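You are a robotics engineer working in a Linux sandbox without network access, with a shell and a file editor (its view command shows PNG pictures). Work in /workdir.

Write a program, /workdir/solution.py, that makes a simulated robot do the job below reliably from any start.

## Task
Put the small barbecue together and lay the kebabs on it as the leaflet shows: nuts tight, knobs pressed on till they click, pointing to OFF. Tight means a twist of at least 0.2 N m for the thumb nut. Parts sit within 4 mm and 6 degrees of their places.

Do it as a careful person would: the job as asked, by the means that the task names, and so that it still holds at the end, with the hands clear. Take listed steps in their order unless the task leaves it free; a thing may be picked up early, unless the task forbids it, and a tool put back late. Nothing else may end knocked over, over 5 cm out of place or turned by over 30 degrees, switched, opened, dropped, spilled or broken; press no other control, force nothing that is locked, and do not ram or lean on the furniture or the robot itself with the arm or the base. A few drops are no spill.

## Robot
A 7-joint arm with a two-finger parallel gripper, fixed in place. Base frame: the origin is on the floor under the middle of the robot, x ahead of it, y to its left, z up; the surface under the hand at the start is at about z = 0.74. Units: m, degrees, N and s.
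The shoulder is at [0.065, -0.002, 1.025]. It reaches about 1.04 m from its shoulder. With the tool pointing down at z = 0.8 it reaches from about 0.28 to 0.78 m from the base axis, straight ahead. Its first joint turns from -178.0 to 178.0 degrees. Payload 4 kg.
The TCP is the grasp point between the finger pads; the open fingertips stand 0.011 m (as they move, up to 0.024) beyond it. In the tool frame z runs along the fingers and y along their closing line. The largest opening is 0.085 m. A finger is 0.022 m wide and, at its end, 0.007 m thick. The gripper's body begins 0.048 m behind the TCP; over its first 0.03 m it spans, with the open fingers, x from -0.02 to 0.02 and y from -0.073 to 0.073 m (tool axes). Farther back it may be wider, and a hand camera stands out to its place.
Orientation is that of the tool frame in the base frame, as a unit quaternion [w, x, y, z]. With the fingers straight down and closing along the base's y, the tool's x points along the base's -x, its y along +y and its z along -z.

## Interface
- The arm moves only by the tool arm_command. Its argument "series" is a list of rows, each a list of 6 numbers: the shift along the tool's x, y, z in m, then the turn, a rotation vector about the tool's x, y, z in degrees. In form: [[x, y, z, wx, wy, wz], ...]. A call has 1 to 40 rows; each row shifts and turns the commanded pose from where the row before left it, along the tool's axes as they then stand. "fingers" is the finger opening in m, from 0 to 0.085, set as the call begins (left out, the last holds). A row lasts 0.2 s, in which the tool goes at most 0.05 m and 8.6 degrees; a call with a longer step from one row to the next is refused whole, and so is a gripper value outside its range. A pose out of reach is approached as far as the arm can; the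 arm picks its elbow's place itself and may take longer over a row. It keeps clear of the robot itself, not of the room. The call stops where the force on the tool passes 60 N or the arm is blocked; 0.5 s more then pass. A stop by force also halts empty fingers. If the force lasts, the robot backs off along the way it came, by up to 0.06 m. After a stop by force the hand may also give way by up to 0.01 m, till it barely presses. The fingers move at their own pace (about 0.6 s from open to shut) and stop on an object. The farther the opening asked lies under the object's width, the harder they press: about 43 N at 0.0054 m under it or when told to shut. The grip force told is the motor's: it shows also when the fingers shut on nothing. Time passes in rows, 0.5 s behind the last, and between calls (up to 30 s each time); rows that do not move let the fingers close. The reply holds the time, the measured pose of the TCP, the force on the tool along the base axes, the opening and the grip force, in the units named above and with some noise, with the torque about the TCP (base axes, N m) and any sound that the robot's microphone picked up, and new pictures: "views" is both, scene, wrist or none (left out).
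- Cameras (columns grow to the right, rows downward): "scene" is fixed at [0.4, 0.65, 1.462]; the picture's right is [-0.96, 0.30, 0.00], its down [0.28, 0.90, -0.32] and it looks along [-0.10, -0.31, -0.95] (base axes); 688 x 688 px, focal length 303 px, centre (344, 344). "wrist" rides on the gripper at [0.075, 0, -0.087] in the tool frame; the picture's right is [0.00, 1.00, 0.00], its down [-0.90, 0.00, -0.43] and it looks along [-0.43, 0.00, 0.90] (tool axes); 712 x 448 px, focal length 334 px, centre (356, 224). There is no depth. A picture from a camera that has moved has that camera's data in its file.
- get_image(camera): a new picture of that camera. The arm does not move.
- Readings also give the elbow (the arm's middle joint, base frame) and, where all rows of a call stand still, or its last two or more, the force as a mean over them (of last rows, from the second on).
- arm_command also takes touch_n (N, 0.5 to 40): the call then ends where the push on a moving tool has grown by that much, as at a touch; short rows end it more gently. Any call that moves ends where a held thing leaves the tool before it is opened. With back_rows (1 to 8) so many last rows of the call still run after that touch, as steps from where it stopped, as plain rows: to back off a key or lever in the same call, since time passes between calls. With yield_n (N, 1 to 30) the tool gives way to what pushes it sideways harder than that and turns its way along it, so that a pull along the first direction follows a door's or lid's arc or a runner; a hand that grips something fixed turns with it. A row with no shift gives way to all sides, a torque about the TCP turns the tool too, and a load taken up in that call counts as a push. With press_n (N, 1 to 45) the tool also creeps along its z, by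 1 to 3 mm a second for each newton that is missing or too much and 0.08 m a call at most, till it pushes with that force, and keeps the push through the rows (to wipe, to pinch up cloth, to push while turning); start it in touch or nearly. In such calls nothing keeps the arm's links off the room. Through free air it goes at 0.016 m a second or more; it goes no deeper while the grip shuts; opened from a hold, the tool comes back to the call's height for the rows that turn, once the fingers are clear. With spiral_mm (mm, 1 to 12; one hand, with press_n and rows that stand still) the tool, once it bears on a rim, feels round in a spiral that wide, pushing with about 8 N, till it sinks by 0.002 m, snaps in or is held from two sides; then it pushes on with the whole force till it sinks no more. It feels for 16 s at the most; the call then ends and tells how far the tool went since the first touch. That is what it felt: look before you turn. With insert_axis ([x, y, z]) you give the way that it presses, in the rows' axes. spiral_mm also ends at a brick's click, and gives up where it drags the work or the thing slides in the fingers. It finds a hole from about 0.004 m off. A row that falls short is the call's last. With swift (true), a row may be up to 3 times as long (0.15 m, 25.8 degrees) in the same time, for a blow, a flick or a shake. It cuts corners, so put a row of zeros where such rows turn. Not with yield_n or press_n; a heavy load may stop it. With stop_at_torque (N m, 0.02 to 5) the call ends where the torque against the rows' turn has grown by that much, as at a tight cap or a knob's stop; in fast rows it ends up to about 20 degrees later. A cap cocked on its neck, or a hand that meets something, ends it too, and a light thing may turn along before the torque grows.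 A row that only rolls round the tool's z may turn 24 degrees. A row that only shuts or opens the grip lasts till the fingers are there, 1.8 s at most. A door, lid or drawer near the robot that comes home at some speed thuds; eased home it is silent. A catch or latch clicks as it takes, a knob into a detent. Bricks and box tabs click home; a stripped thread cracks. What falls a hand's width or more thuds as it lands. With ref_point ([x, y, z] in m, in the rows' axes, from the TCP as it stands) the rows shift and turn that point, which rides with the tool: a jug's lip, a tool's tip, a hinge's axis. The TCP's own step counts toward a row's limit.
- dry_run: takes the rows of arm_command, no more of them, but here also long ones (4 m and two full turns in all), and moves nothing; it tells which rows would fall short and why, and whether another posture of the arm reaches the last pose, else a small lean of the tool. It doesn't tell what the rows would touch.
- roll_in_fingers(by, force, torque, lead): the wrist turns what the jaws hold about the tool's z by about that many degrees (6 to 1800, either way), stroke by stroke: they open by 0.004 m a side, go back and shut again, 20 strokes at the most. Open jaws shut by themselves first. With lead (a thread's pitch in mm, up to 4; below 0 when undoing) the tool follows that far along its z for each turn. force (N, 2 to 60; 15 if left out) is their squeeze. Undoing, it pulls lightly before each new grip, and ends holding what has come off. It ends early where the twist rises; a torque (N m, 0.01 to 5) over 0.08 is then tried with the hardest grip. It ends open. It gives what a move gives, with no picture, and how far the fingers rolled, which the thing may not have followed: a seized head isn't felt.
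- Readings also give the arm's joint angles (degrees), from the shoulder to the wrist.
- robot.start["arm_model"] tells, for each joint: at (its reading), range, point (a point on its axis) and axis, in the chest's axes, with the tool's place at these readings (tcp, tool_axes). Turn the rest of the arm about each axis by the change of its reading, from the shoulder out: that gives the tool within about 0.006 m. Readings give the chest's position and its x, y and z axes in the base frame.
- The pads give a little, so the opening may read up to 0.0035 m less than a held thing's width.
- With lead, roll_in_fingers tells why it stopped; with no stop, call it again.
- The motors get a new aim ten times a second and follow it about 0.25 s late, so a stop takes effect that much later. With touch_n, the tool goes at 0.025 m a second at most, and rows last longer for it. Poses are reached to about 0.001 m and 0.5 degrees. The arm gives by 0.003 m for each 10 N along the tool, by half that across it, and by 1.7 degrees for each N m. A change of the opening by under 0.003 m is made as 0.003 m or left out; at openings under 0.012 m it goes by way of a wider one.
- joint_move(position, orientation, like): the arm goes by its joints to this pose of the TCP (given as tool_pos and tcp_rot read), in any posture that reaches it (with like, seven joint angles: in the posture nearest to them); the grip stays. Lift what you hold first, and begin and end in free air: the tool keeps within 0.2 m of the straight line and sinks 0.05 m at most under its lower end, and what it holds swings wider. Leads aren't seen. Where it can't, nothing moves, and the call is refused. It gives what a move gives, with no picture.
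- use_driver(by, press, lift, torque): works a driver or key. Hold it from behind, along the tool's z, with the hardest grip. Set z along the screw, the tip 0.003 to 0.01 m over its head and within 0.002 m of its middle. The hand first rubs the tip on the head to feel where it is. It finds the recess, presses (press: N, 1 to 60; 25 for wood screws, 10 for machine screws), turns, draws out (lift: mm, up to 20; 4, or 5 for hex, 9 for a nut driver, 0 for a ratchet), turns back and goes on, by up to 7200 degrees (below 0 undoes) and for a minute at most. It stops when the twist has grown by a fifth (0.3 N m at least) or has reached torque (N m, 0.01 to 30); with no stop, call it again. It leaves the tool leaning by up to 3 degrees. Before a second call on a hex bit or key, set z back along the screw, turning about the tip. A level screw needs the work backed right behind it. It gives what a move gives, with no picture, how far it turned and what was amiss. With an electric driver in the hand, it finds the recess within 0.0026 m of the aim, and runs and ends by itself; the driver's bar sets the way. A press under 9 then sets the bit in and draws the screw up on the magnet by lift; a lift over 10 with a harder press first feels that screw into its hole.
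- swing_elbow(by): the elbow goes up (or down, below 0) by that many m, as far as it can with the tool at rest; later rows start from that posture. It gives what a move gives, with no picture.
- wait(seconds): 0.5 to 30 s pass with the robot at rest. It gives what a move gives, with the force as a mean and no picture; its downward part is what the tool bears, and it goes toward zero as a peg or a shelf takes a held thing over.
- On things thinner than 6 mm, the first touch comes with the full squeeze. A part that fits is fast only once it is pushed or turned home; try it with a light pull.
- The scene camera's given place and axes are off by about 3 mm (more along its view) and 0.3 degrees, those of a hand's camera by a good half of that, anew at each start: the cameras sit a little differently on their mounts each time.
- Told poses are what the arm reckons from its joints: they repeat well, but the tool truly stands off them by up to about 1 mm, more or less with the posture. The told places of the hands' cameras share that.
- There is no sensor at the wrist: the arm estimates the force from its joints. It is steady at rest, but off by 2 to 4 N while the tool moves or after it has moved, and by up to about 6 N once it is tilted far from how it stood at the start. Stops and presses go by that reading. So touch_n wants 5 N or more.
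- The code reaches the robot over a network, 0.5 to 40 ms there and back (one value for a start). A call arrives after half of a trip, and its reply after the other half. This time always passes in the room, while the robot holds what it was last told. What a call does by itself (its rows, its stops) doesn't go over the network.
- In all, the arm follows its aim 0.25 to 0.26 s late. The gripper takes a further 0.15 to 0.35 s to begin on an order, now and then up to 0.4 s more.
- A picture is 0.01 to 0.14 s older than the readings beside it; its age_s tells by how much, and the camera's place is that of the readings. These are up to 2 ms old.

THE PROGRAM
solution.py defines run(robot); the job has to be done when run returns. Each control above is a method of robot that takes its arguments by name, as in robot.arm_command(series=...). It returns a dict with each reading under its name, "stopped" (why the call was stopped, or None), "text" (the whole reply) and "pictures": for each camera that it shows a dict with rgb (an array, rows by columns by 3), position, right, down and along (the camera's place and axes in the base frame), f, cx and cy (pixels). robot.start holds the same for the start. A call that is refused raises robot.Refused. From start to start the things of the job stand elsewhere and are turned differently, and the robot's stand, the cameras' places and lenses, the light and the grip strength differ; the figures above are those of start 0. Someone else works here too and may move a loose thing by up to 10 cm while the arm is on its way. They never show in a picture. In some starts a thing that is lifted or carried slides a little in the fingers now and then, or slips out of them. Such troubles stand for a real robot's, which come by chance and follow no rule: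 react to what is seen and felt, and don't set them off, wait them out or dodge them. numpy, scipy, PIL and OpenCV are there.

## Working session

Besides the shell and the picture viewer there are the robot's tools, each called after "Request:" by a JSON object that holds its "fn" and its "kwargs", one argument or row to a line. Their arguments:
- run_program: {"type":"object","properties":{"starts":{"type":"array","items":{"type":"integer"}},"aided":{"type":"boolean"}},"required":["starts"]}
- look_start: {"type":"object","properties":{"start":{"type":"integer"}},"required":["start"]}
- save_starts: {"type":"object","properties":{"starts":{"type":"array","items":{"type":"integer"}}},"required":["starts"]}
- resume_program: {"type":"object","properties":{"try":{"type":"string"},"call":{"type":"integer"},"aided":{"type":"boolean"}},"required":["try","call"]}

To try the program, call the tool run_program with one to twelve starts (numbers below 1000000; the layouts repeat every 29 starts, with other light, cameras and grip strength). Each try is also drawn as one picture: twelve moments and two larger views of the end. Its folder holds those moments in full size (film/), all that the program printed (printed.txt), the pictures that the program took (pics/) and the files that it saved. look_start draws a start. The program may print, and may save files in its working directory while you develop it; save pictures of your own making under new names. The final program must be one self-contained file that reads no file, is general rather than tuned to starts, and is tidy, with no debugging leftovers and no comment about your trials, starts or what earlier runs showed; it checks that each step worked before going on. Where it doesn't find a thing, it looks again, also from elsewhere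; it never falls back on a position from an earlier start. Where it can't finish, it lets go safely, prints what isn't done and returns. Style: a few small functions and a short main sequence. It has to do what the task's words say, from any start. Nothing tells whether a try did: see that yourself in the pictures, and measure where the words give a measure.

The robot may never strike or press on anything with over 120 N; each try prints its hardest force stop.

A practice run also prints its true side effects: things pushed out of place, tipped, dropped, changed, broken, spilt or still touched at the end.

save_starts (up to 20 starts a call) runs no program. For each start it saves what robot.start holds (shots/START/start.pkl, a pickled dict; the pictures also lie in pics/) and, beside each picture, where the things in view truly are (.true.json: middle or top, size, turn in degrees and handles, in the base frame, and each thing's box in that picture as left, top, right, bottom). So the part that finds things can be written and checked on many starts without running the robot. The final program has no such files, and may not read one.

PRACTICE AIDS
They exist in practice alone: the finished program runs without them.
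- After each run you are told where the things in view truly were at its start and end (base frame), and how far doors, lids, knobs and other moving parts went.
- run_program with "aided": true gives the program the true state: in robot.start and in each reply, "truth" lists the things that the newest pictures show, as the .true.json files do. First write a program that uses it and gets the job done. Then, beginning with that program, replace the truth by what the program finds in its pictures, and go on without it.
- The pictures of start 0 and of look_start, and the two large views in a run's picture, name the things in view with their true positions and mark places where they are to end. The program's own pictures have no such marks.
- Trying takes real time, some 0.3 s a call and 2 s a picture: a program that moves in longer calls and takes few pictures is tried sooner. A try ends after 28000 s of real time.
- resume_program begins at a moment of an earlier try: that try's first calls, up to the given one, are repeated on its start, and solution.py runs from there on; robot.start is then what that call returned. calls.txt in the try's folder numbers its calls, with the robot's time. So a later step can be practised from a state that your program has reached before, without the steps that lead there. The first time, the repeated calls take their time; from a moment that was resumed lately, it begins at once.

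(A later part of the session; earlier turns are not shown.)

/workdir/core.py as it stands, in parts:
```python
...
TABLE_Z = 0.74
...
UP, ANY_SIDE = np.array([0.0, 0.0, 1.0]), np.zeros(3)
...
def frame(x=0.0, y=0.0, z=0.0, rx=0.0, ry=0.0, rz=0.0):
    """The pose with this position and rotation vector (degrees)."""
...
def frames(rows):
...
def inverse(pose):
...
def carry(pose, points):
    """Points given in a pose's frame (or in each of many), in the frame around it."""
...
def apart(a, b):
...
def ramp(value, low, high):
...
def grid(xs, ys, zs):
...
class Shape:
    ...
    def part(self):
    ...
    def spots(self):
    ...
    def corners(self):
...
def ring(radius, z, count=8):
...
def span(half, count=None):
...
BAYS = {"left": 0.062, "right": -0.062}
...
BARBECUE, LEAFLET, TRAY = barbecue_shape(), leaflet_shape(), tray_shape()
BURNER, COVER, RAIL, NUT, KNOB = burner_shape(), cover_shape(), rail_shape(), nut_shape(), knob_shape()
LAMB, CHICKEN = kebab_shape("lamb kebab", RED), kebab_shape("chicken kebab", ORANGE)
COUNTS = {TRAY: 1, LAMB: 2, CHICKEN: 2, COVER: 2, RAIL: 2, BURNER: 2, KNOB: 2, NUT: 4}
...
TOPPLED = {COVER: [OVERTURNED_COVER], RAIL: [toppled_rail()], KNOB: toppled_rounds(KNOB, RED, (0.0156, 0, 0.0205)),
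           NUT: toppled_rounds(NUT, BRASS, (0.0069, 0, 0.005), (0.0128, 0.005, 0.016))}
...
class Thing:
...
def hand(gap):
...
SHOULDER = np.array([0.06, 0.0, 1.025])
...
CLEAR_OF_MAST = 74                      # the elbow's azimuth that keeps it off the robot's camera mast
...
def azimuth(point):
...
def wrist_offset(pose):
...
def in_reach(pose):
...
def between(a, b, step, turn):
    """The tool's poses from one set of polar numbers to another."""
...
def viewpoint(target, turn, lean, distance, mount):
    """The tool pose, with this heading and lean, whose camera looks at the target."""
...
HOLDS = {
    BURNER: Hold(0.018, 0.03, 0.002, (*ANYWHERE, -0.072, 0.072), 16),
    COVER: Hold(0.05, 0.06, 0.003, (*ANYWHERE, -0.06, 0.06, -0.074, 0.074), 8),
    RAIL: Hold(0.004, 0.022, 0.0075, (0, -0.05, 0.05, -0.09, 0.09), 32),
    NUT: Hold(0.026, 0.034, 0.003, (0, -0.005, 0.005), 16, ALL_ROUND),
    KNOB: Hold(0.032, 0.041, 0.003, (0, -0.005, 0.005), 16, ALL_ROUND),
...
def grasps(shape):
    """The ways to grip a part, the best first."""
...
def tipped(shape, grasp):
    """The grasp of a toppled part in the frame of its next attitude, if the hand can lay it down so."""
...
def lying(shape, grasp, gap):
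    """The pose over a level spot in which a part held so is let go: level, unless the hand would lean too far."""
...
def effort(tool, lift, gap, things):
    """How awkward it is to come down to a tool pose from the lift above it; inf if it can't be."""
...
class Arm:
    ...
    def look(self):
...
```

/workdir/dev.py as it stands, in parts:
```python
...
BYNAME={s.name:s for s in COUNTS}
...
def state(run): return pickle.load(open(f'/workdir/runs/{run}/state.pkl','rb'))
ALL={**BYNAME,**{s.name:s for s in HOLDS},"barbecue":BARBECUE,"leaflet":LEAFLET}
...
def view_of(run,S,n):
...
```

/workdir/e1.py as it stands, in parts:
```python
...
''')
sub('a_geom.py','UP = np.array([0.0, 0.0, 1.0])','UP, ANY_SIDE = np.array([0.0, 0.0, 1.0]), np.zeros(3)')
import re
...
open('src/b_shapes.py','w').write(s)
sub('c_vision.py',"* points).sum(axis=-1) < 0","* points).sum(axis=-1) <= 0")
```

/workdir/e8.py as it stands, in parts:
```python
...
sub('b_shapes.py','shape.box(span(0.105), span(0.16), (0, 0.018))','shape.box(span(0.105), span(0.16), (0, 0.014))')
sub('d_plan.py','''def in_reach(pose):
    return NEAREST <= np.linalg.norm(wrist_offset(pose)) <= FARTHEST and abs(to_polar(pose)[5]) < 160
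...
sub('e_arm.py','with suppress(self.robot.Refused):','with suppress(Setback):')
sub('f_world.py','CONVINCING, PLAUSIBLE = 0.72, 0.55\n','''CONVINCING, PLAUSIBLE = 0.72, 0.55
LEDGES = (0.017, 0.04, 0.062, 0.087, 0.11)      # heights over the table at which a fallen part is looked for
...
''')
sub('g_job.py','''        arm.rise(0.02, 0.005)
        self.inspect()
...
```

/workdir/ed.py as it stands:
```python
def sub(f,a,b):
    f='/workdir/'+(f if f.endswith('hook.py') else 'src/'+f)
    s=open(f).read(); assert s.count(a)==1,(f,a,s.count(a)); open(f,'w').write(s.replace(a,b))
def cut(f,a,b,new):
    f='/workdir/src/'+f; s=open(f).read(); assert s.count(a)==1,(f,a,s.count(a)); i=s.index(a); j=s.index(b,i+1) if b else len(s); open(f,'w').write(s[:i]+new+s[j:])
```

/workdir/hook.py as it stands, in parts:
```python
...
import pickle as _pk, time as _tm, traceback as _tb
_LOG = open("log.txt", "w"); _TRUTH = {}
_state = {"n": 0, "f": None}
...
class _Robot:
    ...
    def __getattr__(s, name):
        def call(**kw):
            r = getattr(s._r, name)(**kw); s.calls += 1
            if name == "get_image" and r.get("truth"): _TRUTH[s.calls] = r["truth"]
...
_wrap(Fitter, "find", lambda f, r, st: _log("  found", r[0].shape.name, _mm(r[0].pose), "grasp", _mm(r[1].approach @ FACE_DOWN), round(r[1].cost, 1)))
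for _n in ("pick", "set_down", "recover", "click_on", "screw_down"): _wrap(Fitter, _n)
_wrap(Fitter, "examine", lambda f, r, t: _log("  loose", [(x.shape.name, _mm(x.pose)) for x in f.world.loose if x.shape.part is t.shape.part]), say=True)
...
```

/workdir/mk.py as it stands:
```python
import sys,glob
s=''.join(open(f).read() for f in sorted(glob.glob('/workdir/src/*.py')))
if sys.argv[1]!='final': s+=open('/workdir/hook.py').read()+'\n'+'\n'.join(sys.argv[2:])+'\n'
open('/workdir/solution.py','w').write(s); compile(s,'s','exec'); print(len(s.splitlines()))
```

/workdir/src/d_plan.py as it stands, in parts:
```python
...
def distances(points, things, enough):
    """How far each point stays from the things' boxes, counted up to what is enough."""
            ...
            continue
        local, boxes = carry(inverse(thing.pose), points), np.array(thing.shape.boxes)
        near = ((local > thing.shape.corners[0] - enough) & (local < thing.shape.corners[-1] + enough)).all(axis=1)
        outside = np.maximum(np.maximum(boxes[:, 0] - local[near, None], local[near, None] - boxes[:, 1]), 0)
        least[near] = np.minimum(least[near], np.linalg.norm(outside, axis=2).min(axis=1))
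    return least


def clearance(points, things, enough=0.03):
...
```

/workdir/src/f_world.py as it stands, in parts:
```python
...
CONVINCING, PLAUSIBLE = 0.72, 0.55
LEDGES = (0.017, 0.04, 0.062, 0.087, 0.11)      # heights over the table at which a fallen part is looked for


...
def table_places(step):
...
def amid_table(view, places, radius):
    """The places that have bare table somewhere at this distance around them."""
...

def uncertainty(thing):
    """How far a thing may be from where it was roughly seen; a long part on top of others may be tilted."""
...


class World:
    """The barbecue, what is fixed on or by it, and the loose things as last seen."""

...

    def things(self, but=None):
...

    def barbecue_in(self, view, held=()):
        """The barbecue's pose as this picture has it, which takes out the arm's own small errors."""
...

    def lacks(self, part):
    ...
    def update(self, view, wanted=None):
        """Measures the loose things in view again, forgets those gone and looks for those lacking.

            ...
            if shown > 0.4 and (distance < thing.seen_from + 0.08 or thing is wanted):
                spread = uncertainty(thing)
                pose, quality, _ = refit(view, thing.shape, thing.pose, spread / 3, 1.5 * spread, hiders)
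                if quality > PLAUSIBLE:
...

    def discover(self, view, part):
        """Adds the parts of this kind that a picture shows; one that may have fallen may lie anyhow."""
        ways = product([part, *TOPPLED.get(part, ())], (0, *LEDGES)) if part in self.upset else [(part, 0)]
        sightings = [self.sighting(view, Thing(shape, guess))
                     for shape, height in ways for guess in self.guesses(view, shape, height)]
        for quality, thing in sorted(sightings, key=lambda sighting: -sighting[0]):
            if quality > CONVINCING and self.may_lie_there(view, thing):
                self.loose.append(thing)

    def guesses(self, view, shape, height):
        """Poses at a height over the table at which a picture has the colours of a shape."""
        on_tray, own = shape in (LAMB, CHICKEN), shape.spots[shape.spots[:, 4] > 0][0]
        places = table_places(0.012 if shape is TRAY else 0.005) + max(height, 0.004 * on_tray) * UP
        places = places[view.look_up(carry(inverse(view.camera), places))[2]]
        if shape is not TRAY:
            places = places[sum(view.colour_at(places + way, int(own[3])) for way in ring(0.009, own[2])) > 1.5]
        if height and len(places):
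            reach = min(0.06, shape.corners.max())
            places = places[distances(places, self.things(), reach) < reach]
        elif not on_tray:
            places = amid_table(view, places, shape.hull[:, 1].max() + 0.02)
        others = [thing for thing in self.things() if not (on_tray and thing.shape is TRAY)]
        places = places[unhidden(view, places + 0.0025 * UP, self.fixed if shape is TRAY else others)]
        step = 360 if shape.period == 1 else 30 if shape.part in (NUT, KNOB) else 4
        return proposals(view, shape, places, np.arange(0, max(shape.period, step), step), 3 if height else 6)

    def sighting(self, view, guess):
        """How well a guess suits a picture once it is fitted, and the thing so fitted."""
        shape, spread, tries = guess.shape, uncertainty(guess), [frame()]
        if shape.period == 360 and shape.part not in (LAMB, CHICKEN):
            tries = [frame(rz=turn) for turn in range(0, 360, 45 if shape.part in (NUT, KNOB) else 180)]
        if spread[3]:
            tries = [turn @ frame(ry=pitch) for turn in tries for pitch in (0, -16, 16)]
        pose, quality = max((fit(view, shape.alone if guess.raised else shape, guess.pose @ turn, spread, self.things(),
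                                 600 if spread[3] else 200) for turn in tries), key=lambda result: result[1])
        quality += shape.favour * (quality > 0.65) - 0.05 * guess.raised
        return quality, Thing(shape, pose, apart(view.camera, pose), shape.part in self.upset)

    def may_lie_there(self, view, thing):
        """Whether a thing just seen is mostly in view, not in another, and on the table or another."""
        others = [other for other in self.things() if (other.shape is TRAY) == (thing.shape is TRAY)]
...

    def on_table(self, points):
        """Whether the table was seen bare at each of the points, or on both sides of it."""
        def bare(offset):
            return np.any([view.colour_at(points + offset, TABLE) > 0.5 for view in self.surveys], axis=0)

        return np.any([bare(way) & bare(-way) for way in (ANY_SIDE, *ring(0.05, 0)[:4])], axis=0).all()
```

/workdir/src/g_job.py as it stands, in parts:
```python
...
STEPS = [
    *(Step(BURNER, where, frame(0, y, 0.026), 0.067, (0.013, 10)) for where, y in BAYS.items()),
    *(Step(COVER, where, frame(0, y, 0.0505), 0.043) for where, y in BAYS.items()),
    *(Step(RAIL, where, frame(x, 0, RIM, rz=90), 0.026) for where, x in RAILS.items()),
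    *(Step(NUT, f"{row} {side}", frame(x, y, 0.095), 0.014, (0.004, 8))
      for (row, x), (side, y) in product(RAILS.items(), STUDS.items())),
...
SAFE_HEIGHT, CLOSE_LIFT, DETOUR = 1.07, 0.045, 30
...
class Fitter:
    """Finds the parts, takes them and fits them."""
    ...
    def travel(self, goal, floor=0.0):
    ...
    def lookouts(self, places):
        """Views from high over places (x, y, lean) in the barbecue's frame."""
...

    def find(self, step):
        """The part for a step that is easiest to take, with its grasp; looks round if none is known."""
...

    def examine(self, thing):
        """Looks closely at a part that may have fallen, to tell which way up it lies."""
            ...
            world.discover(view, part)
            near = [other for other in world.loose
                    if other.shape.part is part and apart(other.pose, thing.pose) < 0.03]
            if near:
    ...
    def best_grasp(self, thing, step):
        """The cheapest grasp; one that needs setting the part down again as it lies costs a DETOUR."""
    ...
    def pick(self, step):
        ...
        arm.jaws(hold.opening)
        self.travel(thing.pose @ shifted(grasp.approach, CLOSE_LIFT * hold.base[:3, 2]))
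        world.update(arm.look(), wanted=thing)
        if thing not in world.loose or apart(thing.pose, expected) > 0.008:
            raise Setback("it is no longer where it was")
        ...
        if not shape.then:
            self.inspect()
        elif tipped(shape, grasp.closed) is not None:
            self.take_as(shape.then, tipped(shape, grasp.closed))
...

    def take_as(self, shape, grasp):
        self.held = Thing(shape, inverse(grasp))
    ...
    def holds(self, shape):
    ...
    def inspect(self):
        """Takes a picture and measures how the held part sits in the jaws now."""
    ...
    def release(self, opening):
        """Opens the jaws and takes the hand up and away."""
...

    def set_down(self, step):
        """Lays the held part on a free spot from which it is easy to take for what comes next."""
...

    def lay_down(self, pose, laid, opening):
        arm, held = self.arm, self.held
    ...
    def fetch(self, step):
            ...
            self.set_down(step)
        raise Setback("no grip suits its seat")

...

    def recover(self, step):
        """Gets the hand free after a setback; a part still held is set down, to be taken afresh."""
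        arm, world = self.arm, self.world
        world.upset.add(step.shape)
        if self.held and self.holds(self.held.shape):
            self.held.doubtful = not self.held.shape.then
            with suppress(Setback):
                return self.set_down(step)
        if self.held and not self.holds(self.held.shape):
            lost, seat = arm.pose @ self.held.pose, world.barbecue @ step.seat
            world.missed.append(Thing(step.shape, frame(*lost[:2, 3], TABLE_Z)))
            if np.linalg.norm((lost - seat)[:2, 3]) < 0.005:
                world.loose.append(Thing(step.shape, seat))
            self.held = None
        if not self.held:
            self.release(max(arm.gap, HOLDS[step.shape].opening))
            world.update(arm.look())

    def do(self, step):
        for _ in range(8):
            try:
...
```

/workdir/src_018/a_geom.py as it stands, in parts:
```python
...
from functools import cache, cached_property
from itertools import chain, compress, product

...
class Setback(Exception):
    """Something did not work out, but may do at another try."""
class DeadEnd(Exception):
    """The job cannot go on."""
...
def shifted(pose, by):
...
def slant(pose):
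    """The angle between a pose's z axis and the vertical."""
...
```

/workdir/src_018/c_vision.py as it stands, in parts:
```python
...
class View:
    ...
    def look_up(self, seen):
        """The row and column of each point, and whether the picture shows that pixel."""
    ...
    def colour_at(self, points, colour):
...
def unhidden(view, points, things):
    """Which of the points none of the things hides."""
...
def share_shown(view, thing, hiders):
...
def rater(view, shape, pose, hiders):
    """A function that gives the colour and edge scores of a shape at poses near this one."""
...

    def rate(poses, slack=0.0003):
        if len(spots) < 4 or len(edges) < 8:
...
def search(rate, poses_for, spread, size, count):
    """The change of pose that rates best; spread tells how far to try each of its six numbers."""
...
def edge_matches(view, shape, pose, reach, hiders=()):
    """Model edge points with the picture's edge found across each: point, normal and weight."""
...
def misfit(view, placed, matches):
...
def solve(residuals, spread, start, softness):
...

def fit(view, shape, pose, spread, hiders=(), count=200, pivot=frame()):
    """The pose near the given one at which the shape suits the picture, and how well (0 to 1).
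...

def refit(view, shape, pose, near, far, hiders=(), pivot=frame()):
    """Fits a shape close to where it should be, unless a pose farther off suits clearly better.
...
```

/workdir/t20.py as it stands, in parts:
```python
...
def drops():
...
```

```bash
cd /workdir && cat > e9.py <<'E'
from ed import *
# several views in one fit
cut('c_vision.py','def fit(view','def refit','''def joint_rater(views, shape, pose, hiders):
    """Like rater, for the mean over several views."""
    raters = [rater(view, shape, pose, hiders) for view in views]
    return lambda poses, slack=0.0003: np.mean([rate(poses, slack) for rate in raters], axis=0)


def joint_fit(views, shape, pose, spread, hiders=(), count=200, pivot=frame()):
    """The pose near the given one at which the shape suits the pictures, and how well (0 to 1).

    The spread is told along and about the axes of the pivot, a pose in the shape's frame.
    """
    def changed(by):
        return before @ by @ after

    def residuals(by):
        placed = cameras @ changed(frame(*by))
        return np.concatenate([misfit(*sight) for sight in zip(views, placed, matches)])

    spread, before, after = np.array(spread, float), pose @ pivot, inverse(pivot)
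    cameras, rate = inverse([view.camera for view in views]), joint_rater(views, shape, pose, hiders)
    change = search(rate, changed, spread, abs(carry(after, shape.edges[:, :3])).mean(), count)
    for reach in (4, 2.5):
        matches = [edge_matches(view, shape, changed(frame(*change)), reach, hiders) for view in views]
        change = solve(residuals, spread, change, reach / 3)
    pose = changed(frame(*change))
    colour, edges = joint_rater(views, shape, pose, hiders)(pose[None])[:, 0]
    return pose, edges * ramp(colour, *shape.colour_needed)


def fit(view, *arguments):
    return joint_fit([view], *arguments)


''')
sub('c_vision.py','    def rate(poses, slack=0.0003):','    def rate(poses, slack):')
sub('d_plan.py','''        local, boxes = carry(inverse(thing.pose), points), np.array(thing.shape.boxes)
        near = ((local > thing.shape.corners[0] - enough) & (local < thing.shape.corners[-1] + enough)).all(axis=1)
        outside = np.maximum(np.maximum(boxes[:, 0] - local[near, None], local[near, None] - boxes[:, 1]), 0)
        least[near] = np.minimum(least[near], np.linalg.norm(outside, axis=2).min(axis=1))
''','''        local, boxes = carry(inverse(thing.pose), points), np.array(thing.shape.boxes)
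        near = ((local > thing.shape.corners[0] - enough) & (local < thing.shape.corners[-1] + enough)).all(axis=1)
        for some in np.array_split(np.flatnonzero(near), 1 + near.sum() // 2000):
            outside = np.maximum(np.maximum(boxes[:, 0] - local[some, None], local[some, None] - boxes[:, 1]), 0)
            least[some] = np.minimum(least[some], np.linalg.norm(outside, axis=2).min(axis=1))
''')
sub('f_world.py','LEDGES = (0.017, 0.04, 0.062, 0.087, 0.11)      # heights over the table at which a fallen part is looked for\n','')
cut('f_world.py','def uncertainty','class World','''def uncertainty(shape):
    """How far a thing on the table may be from where it was roughly seen."""
    return flat(0.004, 0 if shape.period == 1 else 15 if shape.part in (NUT, KNOB) else 2.5)


def fallen_fits(views, shape, near, things):
    """The poses, at any height and tilt around a point, in which a shape suits several views best."""
    half, own = shape.corners[-1] * (1, 1, 0.5), int(shape.spots[0, 3])
    places = grid(near[0] + span(0.12, 49), near[1] + span(0.12, 49), TABLE_Z + half[2] + np.arange(0, 0.11, 0.004))
    places = places[sum(view.colour_at(places, own) for view in views) > 0.5 * len(views)]
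    if len(places):
        places = places[distances(places, things, 0.01) > 0.5 * half[2]]
    if not len(places):
        return []
    chance, rate = np.random.default_rng(0), joint_rater(views, shape, frame(), ())
    tilt = 0 if shape.part in (NUT, KNOB) else 1
    spread = np.array([0.004, 0.004, 0.004, 8 * tilt, 5 * tilt, 20 - 16 * tilt])
    poses = frames(np.c_[chance.choice(places, 24000), np.zeros((24000, 2)), chance.uniform(0, 360, 24000)])
    for scale, slack, kept in ((np.repeat((0, 2), 3), 0.005, 200), (1, 0.003, 100), (0.6, 0.002, 100)):
        poses = poses @ frames(chance.normal(size=(len(poses), 6)) * spread * scale)
        scores = np.concatenate([rate(some @ frame(z=-half[2]), slack).sum(axis=0) for some in np.split(poses, 12)])
        poses = np.repeat(poses[np.argsort(-scores)[:kept]], 30, axis=0)
    return [joint_fit(views, shape.alone, pose @ frame(z=-half[2]), spread, things, 400, frame(z=half[2]))
            for pose in poses[:1200:300]]


''')
sub('f_world.py','''                spread = uncertainty(thing)
''','''                spread = uncertainty(thing.shape)
''')
cut('f_world.py','    def discover','    def on_table','''    def discover(self, view, part):
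        """Adds the parts of this kind that a picture shows on the table."""
        shapes = [part, *TOPPLED.get(part, ())] if part in self.upset else [part]
        sightings = [self.sighting(view, shape, guess) for shape in shapes for guess in self.guesses(view, shape)]
        for quality, thing in sorted(sightings, key=lambda sighting: -sighting[0]):
            if quality > CONVINCING and self.may_lie_there(view, thing):
                self.loose.append(thing)

    def guesses(self, view, shape):
        """Poses on the table at which a picture has the colours of a shape."""
        on_tray, own = shape in (LAMB, CHICKEN), shape.spots[shape.spots[:, 4] > 0][0]
        places = table_places(0.012 if shape is TRAY else 0.005) + 0.004 * on_tray * UP
        places = places[view.look_up(carry(inverse(view.camera), places))[2]]
        if shape is not TRAY:
            places = places[sum(view.colour_at(places + way, int(own[3])) for way in ring(0.009, own[2])) > 1.5]
        if not on_tray:
            places = amid_table(view, places, shape.hull[:, 1].max() + 0.02)
        others = [thing for thing in self.things() if not (on_tray and thing.shape is TRAY)]
        places = places[unhidden(view, places + 0.0015 * UP, self.fixed if shape is TRAY else others)]
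        step = 360 if shape.period == 1 else 30 if shape.part in (NUT, KNOB) else 4
        return proposals(view, shape, places, np.arange(0, max(shape.period, step), step), 6)

    def sighting(self, view, shape, guess):
        """How well a guess suits a picture once it is fitted, and the thing so fitted."""
        step = 360 if shape in (LAMB, CHICKEN) else 45 if shape.part in (NUT, KNOB) else 180
        pose, quality = max((fit(view, shape, guess @ frame(rz=turn), uncertainty(shape), self.things())
                             for turn in range(0, shape.period, step)), key=lambda result: result[1])
        thing = Thing(shape, pose, apart(view.camera, pose), shape.part in self.upset)
        return quality + shape.favour * (quality > 0.65), thing

    def others(self, thing):
        return [other for other in self.things() if (other.shape is TRAY) == (thing.shape is TRAY)]

    def has_room(self, thing):
        return clearance(carry(thing.pose, 0.5 * thing.shape.hull + 0.004 * UP), self.others(thing)) > 0

    def may_lie_there(self, view, thing):
        """Whether a thing just seen is mostly in view, on the table and not in another."""
        hull = thing.shape.hull
        around = carry(thing.pose, hull[hull[:, 2] == 0] * (1 + 0.015 / abs(hull).max(axis=0)))
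        return (share_shown(view, thing, self.others(thing)) > 0.62 and self.has_room(thing)
                and (thing.shape in (LAMB, CHICKEN) or view.colour_at(around, TABLE).mean() > 0.3))

    def rummage(self, views, part, near):
        """Adds a part that has fallen onto other things near a point, if the views agree on one."""
        found = [(quality + shape.favour / 2, Thing(shape, pose, 0.0)) for shape in (part, *TOPPLED.get(part, ()))
                 for pose, quality in fallen_fits(views, shape, near, self.things())]
        quality, thing = max((sighting for sighting in found if self.has_room(sighting[1])),
                             key=lambda sighting: sighting[0], default=(0, None))
        if quality > CONVINCING:
            self.loose.append(thing)
        return quality, thing

''')
E
python3 e9.py; cat > t21.py <<'E'
from t20 import *
from multiprocessing import Pool
def job(d):
    run,S,n,p,x,ks=d; part=BYNAME[x['name']]; c=[]
    for k in ks:
        cam=S['views'][k]['tool']@S['mount']; q=carry(inverse(cam),x['centre']); u=q[:2]/q[2]; r=cam[:3,3]-x['centre']
        if .16<np.linalg.norm(q)<.42 and abs(u[0])<.7 and -.45<u[1]<.15 and r[2]>.8*np.linalg.norm(r): c.append((k,r/np.linalg.norm(r)))
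    if len(c)<3: return
    ch=[c[0]]
    while len(ch)<min(4,len(c)): ch.append(max(c,key=lambda a:min(np.linalg.norm(a[1]-b[1]) for b in ch)))
    w=World(); seated=[y['centre'] for k,_ in ch for y in S['truth'][k]]
    w.fixed=[Thing(ALL[a],b) for a,b in S['fixed'] if a in('barbecue','leaflet') or min(np.linalg.norm(carry(b,(0,0,.011))-s) for s in seated)<.008]
    t0=time.process_time(); q,t=w.rummage([view_of(run,S,k) for k,_ in ch],part,p)
    if t is None: return x['name'],run[-3:],'none'
    own=t.pose@t.shape.rest; e=carry(own,(0,0,part.corners[-1,2]/2))-x['centre']
    return x['name'],run[-3:],[k for k,_ in ch],'tilt',x['tilt'],'->',t.shape.name,round(q,2),(e*1e3).round(),round(np.degrees(np.arccos(own[2,2].clip(-1,1)))),'cpu',round(time.process_time()-t0,1)
for r in Pool(2).map(job,sorted(drops(),key=lambda d:d[4]['name']),1):
    if r: print(*r)
E
python3 t21.py
```

```text
burner tube 116 [46, 93, 62, 89] tilt 0 -> burner tube 1.0 [-0. -0. -1.] 3 cpu 2.3
burner tube 117 [44, 63, 53, 107] tilt 90 -> burner tube 0.97 [0. 1. 1.] 29 cpu 2.3
burner tube 118 none
burner tube 119 [50, 59, 52] tilt 90 -> burner tube 0.93 [ 0. -0.  0.] 1 cpu 1.7
flame cover 116 [330, 340, 440, 367] tilt 143 -> flame cover overturned 0.82 [-127.   87.   39.] 143 cpu 4.1
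flame cover 117 none
flame cover 118 [151, 217, 266, 225] tilt 153 -> flame cover overturned 0.92 [-2.  1.  2.] 150 cpu 4.0
flame cover 119 [591, 608, 606] tilt 152 -> flame cover overturned 0.79 [1. 1. 4.] 154 cpu 3.3
flame cover 120 [251, 373, 292, 394] tilt 55 -> flame cover 0.79 [ -3. -14.   7.] 8 cpu 4.1
flame cover 121 [238, 309, 288, 334] tilt 164 -> flame cover overturned 0.96 [1. 0. 1.] 162 cpu 4.1
gas knob 117 [1989, 1996, 1991, 1993] tilt 0 -> gas knob 0.99 [1. 1. 2.] 0 cpu 6.2
gas knob 119 [1089, 1104, 1228, 1118] tilt 0 -> gas knob 0.99 [0. 0. 0.] 0 cpu 6.0
gas knob 121 [678, 713, 795, 720] tilt 90 -> gas knob on its side 0.84 [-0.  0.  0.] 90 cpu 6.0
lamb kebab 117 none
lamb kebab 119 none
skewer rail 117 [1762, 1808, 1812, 1803] tilt 0 -> skewer rail 0.96 [-0.  0.  1.] 1 cpu 5.5
skewer rail 119 [825, 889, 883, 895] tilt 83 -> skewer rail on its side 0.99 [ 1.  0. -1.] 82 cpu 5.4
skewer rail 121 [437, 441, 439, 444] tilt 99 -> skewer rail on its side 1.0 [ 0. -0. -1.] 97 cpu 5.3
thumb nut 119 [991, 1089, 1011, 1118] tilt 126 -> thumb nut overturned 0.58 [ 2. -2. -2.] 180 cpu 6.0
thumb nut 121 [559, 566, 561, 563] tilt 0 -> thumb nut 0.99 [-0.  0. -0.] 0 cpu 6.5
```

```bash
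cd /workdir && cat > e10.py <<'E'
from ed import *
sub('a_geom.py','chain, compress, product','chain, compress, islice, product')
sub('f_world.py','''    def has_room(self, thing):
        return clearance(carry(thing.pose, 0.5 * thing.shape.hull + 0.004 * UP), self.others(thing)) > 0
''','''    def overlap(self, thing):
        """The share of a thing's core that is inside others."""
        core = carry(thing.pose, 0.5 * thing.shape.hull + 0.004 * UP)
        return (distances(core, self.others(thing), 0.001) == 0).mean()
''')
sub('f_world.py','> 0.62 and self.has_room(thing)','> 0.62 and not self.overlap(thing)')
sub('f_world.py','if self.has_room(sighting[1])','if self.overlap(sighting[1]) < 0.25')
sub('f_world.py','''    places = places[sum(view.colour_at(places, own) for view in views) > 0.5 * len(views)]
''','''    places = places[sum(view.colour_at(places, own) + view.colour_at(places, GREEN) for view in views) > len(views) / 2]
''')
cut('g_job.py','    def find(self, step)','    def examine','''    def track_down(self, part, point):
        """Looks around a point from several sides for a part that has gone missing there."""
        world, known, views = self.world, set(self.world.loose), []
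        for offset in ((0, 0), (-0.1, 0), (0, 0.13), (0, -0.13)):
            target = carry(frame(*point[:2], TABLE_Z, rz=azimuth(point)), (*offset, 0))
            with suppress(Setback):
                self.travel(viewpoint(target, azimuth(point), 15, 0.33, self.arm.mount))
                views.append(self.arm.look())
                world.update(views[-1])
            if set(world.loose_of(part)) - known:
                return
        if len(views) > 2 and world.lacks(part):
            world.rummage(views, part, point)

    def searches(self, part):
        """Looks for a part where one went missing, all over the table, then in the barbecue; yields in between."""
        world = self.world
        world.upset.add(part)
        for thing in [thing for thing in world.missed if thing.shape.part is part][:-3:-1]:
            yield self.track_down(part, thing.pose[:3, 3])
        for view in self.lookouts([(x, y, lean) for x, lean in ((-0.1, 25), (0.08, 25), (-0.2, 8))
                                   for y in (0, 0.25, 0.5, -0.25, -0.5)]):
            yield world.update(view)
        for y in BAYS.values():
            yield self.track_down(part, carry(world.barbecue, (-0.03, y, 0)))

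    def find(self, step):
        """The part to take for a step, with its grasp: one that lies on other things, or else the easiest."""
        for _ in chain([None], self.searches(step.shape)):
            for _ in range(COUNTS[step.shape] + 2):
                choices = [(*self.best_grasp(thing, step), thing) for thing in self.world.loose_of(step.shape)]
                _, grasp, thing = min(choices, key=lambda choice: choice[0] - 2 * DETOUR * choice[2].raised,
                                      default=(np.inf, None, None))
                if not grasp:
                    break
                if not thing.doubtful:
                    return thing, grasp
                self.examine(thing)
        raise DeadEnd(f"no {step.shape.name} is found that the hand can take")

''')
sub('g_job.py','''            near = [other for other in world.loose
                    if other.shape.part is part and apart(other.pose, thing.pose) < 0.03]''','''            near = [other for other in world.loose_of(part) if apart(other.pose, thing.pose) < 0.02]''')
sub('f_world.py','''    def barbecue_in(''','''    def loose_of(self, part):
        return [thing for thing in self.loose if thing.shape.part is part]

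    def barbecue_in(''')
sub('g_job.py','''        self.travel(thing.pose @ shifted(grasp.approach, CLOSE_LIFT * hold.base[:3, 2]))
        world.update(arm.look(), wanted=thing)
''','''        self.travel(self.close_up(thing.pose @ grasp.approach))
        world.update(arm.look(), wanted=thing)
''')
sub('g_job.py','''            self.inspect()
        elif tipped''','''            self.held.doubtful = shape is BURNER and thing.raised
            self.inspect()
        elif tipped''')
sub('g_job.py','''    def take_as(''','''    def close_up(self, tool):
        """The pose for a last look before a grip: back along the fingers if there is room, else straight up."""
        back = tool @ frame(z=-CLOSE_LIFT / -tool[2, 2])
        room = clearance(carry(back, hand(self.arm.gap).hull), self.world.things())
        return back if room > 0.008 and in_reach(back) else shifted(tool, CLOSE_LIFT * UP)

    def take_as(''')
cut('g_job.py','    def set_down(','    def lay_down','''    def free_spots(self, shape, grasp, room):
        """Poses all over the table in which the hand can lay down a shape held so, each with its effort."""
        things, chance = self.world.things(), np.random.default_rng(len(self.world.missed))
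        places = np.array([place for place in table_places(0.01) if 0.25 < np.hypot(*(place - SHOULDER)[:2]) < 0.68])
        footprint = grid(*(span(half + 0.025, 4) for half in shape.corners[-1, :2]), 0)
        for pose in frames(np.c_[chance.choice(places, 8000), np.zeros((8000, 2)), chance.uniform(0, 360, 8000)]):
            tool = shifted(pose @ grasp, 0.003 * UP)
            if (azimuth(wrist_offset(tool) + SHOULDER) < CLEAR_OF_MAST - slant(tool) / 3
                    and clearance(carry(pose, shape.hull), things, room) >= room and in_reach(tool)
                    and self.world.on_table(carry(pose, footprint))):
                yield effort(tool, CLOSE_LIFT, self.arm.gap + 0.008, things), pose

    def set_down(self, step):
        """Lays the held part on a free spot from which it is easy to take for what comes next."""
        arm, shape, grasp = self.arm, self.held.shape, inverse(self.held.pose)
        laid = lying(shape, grasp, arm.gap)
        for room, most in ((0.05, 20), (0.03, DETOUR), (0.012, np.inf)):
            cost, pose = min(((cost + 8 * apart(pose, arm.pose) + self.best_grasp(Thing(shape, pose), step)[0], pose)
                              for cost, pose in islice(self.free_spots(shape, laid @ grasp, room), 20)),
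                             key=lambda choice: choice[0], default=(np.inf, None))
            if cost < most:
                return self.lay_down(pose, laid, arm.gap + 0.008)
        raise Setback("no free spot to set it down")

''')
sub('g_job.py','''        raise Setback("no grip suits its seat")''','''        raise DeadEnd(f"no grip on the {step.shape.name} suits its seat")''')
cut('g_job.py','    def recover(','    def do(','''    def recover(self, step):
        """Gets the hand free after a setback: a part still held is set down, a lost one is looked for."""
        arm, world, held = self.arm, self.world, self.held
        world.upset.add(step.shape)
        if held and self.holds(held.shape):
            held.doubtful = not held.shape.then
            with suppress(Setback):
                return self.set_down(step)
            if self.holds(held.shape):
                return
        last_place, seat = arm.pose @ (held.pose if held else frame()), world.barbecue @ step.seat
        self.release(max(arm.gap, HOLDS[step.shape].opening))
        if held and np.linalg.norm((last_place - seat)[:2, 3]) < 0.005:
            world.loose.append(Thing(step.shape, seat))
        world.update(arm.look())
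        if held and world.lacks(step.shape):
            world.missed.append(Thing(step.shape, last_place))
            self.track_down(step.shape, last_place[:3, 3])

''')
sub('hook.py','''            r = getattr(s._r, name)(**kw); s.calls += 1''','''            if _tm.time() - _T0 > _state.get("limit", 4500): raise TimeoutError
            r = getattr(s._r, name)(**kw); s.calls += 1''')
sub('hook.py','_TRUTH = {}','_TRUTH = {}; _T0 = _tm.time()')
sub('hook.py','"click_on", "screw_down")','"click_on", "screw_down", "track_down")')
E
python3 e10.py; python3 t21.py | grep -E "kebab|118|117"; cat > t22.py <<'E'
# offline set_down
from dev import *
import resource
for run in sys.argv[1:]:
    S=state(run); f=Fitter.__new__(Fitter); w=f.world=World(); w.barbecue=S['barbecue']
    T=[Thing(ALL[a],p) for a,p in S['first']]; w.fixed,w.loose=T[:2],T[2:]
    w.surveys=[view_of(run,S,n) for n in sorted(n for n,v in S['views'].items() if v['tool'] is not None)[:9]]
    for sh in (BURNER,COVER,RAIL,NUT,LAMB,ROLLED_BURNERS[0],STANDING_BURNER,OVERTURNED_COVER,STANDING_COVER,TOPPLED[RAIL][0],*TOPPLED[KNOB]):
        step=next(s for s in STEPS if s.shape is sh.part); t=w.loose_of(sh.part)[0]; w.loose.remove(t)
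        g=next(g for g in grasps(sh) if not sh.then or tipped(sh,g.closed) is not None).closed
        f.take_as(*((sh.then,tipped(sh,g)) if sh.then else (sh,g))); f.arm=types.SimpleNamespace(gap=HOLDS[sh].width,pose=t.pose@g)
        f.lay_down=lambda p,l,o: (carry(inverse(w.barbecue),p[:3,3])[:2].round(2).tolist(),round(slant(l)),round(f.best_grasp(Thing(f.held.shape,p),step)[0]))
        t0=time.process_time()
        try: r=f.set_down(step)
        except Setback as e: r=e
        print(run[-3:],sh.name,r,round(time.process_time()-t0,1),resource.getrusage(0).ru_maxrss>>10); w.loose.append(t)
E
python3 t22.py 019_start116 018_start91
```

```text
burner tube 117 [44, 63, 53, 107] tilt 90 -> burner tube 0.97 [0. 1. 1.] 29 cpu 2.5
burner tube 118 [69, 80, 71, 83] tilt 29 -> burner tube 0.96 [0. 0. 0.] 29 cpu 2.1
flame cover 117 [1718, 1797, 1741, 1762] tilt 153 -> flame cover 0.66 [-70. 135.   7.] 22 cpu 4.1
flame cover 118 [151, 217, 266, 225] tilt 153 -> flame cover overturned 0.97 [-1.  0.  2.] 157 cpu 4.0
gas knob 117 [1989, 1996, 1991, 1993] tilt 0 -> gas knob 0.99 [1. 1. 2.] 0 cpu 6.2
gas knob 119 [1089, 1104, 1228, 1118] tilt 0 -> gas knob 0.99 [0. 0. 0.] 0 cpu 6.2
lamb kebab 117 [2156, 2202, 2196, 2223] tilt 9 -> lamb kebab 0.95 [-42.  58.  -4.] 5 cpu 4.9
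lamb kebab 119 [1232, 1329, 1315, 1253] tilt 8 -> lamb kebab 0.96 [ 2. -0.  1.] 8 cpu 4.6
skewer rail 117 [1762, 1808, 1812, 1803] tilt 0 -> skewer rail 0.96 [-0.  0.  1.] 1 cpu 5.6
thumb nut 119 [991, 1089, 1011, 1118] tilt 126 -> thumb nut overturned 0.58 [ 2. -2.  0.] 180 cpu 6.0
116 burner tube ([0.03, -0.23], 0, 4) 26.2 227
116 flame cover no free spot to set it down 27.4 227
116 skewer rail no free spot to set it down 28.5 227
116 thumb nut ([-0.19, 0.16], 0, 1) 27.2 232
116 lamb kebab no free spot to set it down 30.4 232
116 burner tube rolled ([-0.16, 0.22], 0, 6) 7.4 232
116 burner tube on end ([-0.18, 0.28], 0, 0) 22.2 232
116 flame cover overturned ([0.07, -0.24], 0, 6) 13.8 232
116 flame cover on end no free spot to set it down 21.1 232
116 skewer rail on its side no free spot to set it down 20.3 232
116 gas knob on its side ([-0.04, -0.24], 0, 1) 25.6 237
116 gas knob overturned ([-0.21, -0.23], 0, 7) 6.8 237
t91 burner tube ([-0.14, 0.54], 0, 0) 7.2 237
t91 flame cover ([-0.17, 0.56], 0, 0) 20.5 237
t91 skewer rail ([-0.07, 0.49], 0, 1) 23.1 237
t91 thumb nut ([-0.17, 0.19], 0, 0) 11.2 240
t91 lamb kebab ([-0.17, -0.33], 0, 1) 20.9 240
t91 burner tube rolled ([-0.2, 0.32], 0, 6) 1.6 240
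t91 burner tube on end ([-0.17, -0.32], 0, 1) 16.2 240
t91 flame cover overturned ([-0.21, -0.33], 0, 6) 5.1 240
t91 flame cover on end no free spot to set it down 16.9 240
t91 skewer rail on its side no free spot to set it down 17.3 240
t91 gas knob on its side ([-0.2, -0.58], 0, 1) 8.8 241
t91 gas knob overturned ([-0.21, -0.32], 0, 7) 5.3 241
```

```bash
cd /workdir && cat > e11.py <<'E'
from ed import *
cut('f_world.py','    def on_table',None,'''    def on_table(self, points):
        """Whether the table was seen bare at each of the points, or on both sides of it."""
        def bare(offset):
            return np.any([view.colour_at(points + offset, TABLE) > 0.5 for view in self.surveys], axis=0)

        return np.any([bare(way) & bare(-way) for way in (ANY_SIDE, *ring(0.03, 0)[:4], *ring(0.06, 0)[:4])], axis=0)

    def free_spots(self, shape, room):
        """Poses, in no order, in which a shape would lie on the table with this much room around it."""
        cells = grid(span(1.2, 241), span(1.2, 241), TABLE_Z)
        table = cv2.erode(np.uint8(self.on_table(cells)).reshape(241, 241), np.ones((5, 5))) > 0
        free = table & (distances(cells, self.things(), room) >= room).reshape(241, 241)
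        places = cells[free.ravel() & (np.hypot(*(cells - SHOULDER).T[:2]) < 0.75)]
        outline = grid(*(span(half, 2 + int(half / 0.015)) for half in shape.corners[-1, :2]), 0)
        chance = np.random.default_rng(len(self.missed))
        for _ in range(12 if len(places) else 0):
            poses = frames(np.c_[chance.choice(places, 2000), np.zeros((2000, 2)), chance.uniform(0, 360, 2000)])
            index = np.round(100 * carry(poses, outline) + 120).astype(int)
            yield from poses[free[index[..., 0], index[..., 1]].all(axis=1)]


''')
cut('g_job.py','    def free_spots(','    def lay_down','''    def landings(self, shape, grasp, room):
        """Free poses on the table in which the hand can lay down a shape held so, each with its effort."""
        for pose in self.world.free_spots(shape, room):
            tool = shifted(pose @ grasp, 0.003 * UP)
            if slant(tool) < 20 or azimuth(wrist_offset(tool) + SHOULDER) < CLEAR_OF_MAST - 10:
                cost = effort(tool, CLOSE_LIFT, self.arm.gap + 0.008, self.world.things())
                if cost < np.inf:
                    yield cost, pose

    def set_down(self, step):
        """Lays the held part on a free spot from which it is easy to take for what comes next."""
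        arm, shape, grasp = self.arm, self.held.shape, inverse(self.held.pose)
        laid = lying(shape, grasp, arm.gap)
        for room, most in ((0.05, 20), (0.03, DETOUR), (0.015, np.inf)):
            cost, pose = min(((cost + 8 * apart(pose, arm.pose) + self.best_grasp(Thing(shape, pose), step)[0], pose)
                              for cost, pose in islice(self.landings(shape, laid @ grasp, room), 20)),
                             key=lambda choice: choice[0], default=(np.inf, None))
            if cost < most:
                return self.lay_down(pose, laid, arm.gap + 0.008)
        raise Setback("no free spot to set it down")

''')
sub('f_world.py','''            self.loose.append(thing)
        return quality, thing
''','''            self.loose.append(thing)
''')
E
python3 e11.py; python3 t22.py 019_start116 018_start91
```

```text
116 burner tube ([-0.12, 0.57], 0, 0) 0.8 228
116 flame cover ([-0.09, 0.6], 0, 0) 0.6 228
116 skewer rail ([0.01, 0.44], 0, 1) 1.0 228
116 thumb nut ([-0.2, 0.19], 0, 1) 7.8 232
116 lamb kebab ([-0.08, 0.61], 0, 0) 0.5 232
116 burner tube rolled ([-0.15, 0.22], 0, 6) 0.5 232
116 burner tube on end ([-0.15, -0.57], 0, 2) 0.9 232
116 flame cover overturned ([-0.2, 0.23], 0, 6) 0.6 232
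116 flame cover on end ([0.15, 0.37], 0, 1) 1.3 232
116 skewer rail on its side no free spot to set it down 1.3 232
116 gas knob on its side ([-0.2, -0.59], 0, 1) 4.2 234
116 gas knob overturned ([-0.19, 0.24], 0, 6) 0.8 234
t91 burner tube ([-0.07, 0.54], 0, 0) 0.8 235
t91 flame cover ([-0.15, 0.6], 0, 0) 0.6 235
t91 skewer rail ([-0.2, 0.52], 0, 1) 0.5 235
t91 thumb nut ([-0.2, 0.22], 0, 0) 6.5 237
t91 lamb kebab ([-0.21, -0.43], 0, 0) 0.9 237
t91 burner tube rolled ([-0.15, 0.26], 0, 6) 0.5 237
t91 burner tube on end ([-0.14, 0.58], 0, 1) 0.7 237
t91 flame cover overturned ([-0.19, 0.6], 0, 6) 0.5 237
t91 flame cover on end ([0.2, -0.16], 0, 2) 0.7 237
t91 skewer rail on its side ([-0.21, -0.49], 36, 1) 1.1 237
t91 gas knob on its side ([-0.18, -0.62], 0, 1) 2.9 237
t91 gas knob overturned ([-0.22, -0.32], 0, 7) 0.7 237
```

```bash
cd /workdir && python3 - <<'E'
from ed import *
sub('f_world.py','''        table = cv2.erode(np.uint8(self.on_table(cells)).reshape(241, 241), np.ones((5, 5))) > 0
''','''        margin = np.ones(2 * [3 + 2 * int(80 * room)])
        table = cv2.erode(np.uint8(self.on_table(cells)).reshape(241, 241), margin) > 0
''')
sub('g_job.py','if slant(tool) < 20 or azimuth','if slant(tool) < 20 or room < 0.02 or azimuth')
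E
python3 t22.py 019_start116 | cut -c1-70; cp -r src src_020; python3 mk.py dev '_state["limit"]=5400'
```

```text
116 burner tube ([-0.09, 0.58], 0, 0) 0.8 228
116 flame cover ([0.05, 0.47], 0, 0) 1.1 228
116 skewer rail ([0.0, 0.43], 0, 1) 1.0 228
116 thumb nut ([-0.17, 0.2], 0, 0) 6.2 231
116 lamb kebab ([0.11, 0.43], 0, 0) 0.9 231
116 burner tube rolled ([-0.13, 0.24], 0, 6) 0.5 231
116 burner tube on end ([-0.14, 0.26], 0, 0) 0.8 231
116 flame cover overturned ([-0.18, 0.24], 0, 6) 0.9 231
116 flame cover on end ([-0.13, 0.64], 0, 0) 1.4 231
116 skewer rail on its side ([-0.04, 0.53], 36, 1) 1.6 231
116 gas knob on its side ([-0.17, 0.23], 0, 1) 3.4 232
116 gas knob overturned ([-0.17, 0.23], 0, 7) 0.5 232
1887
```

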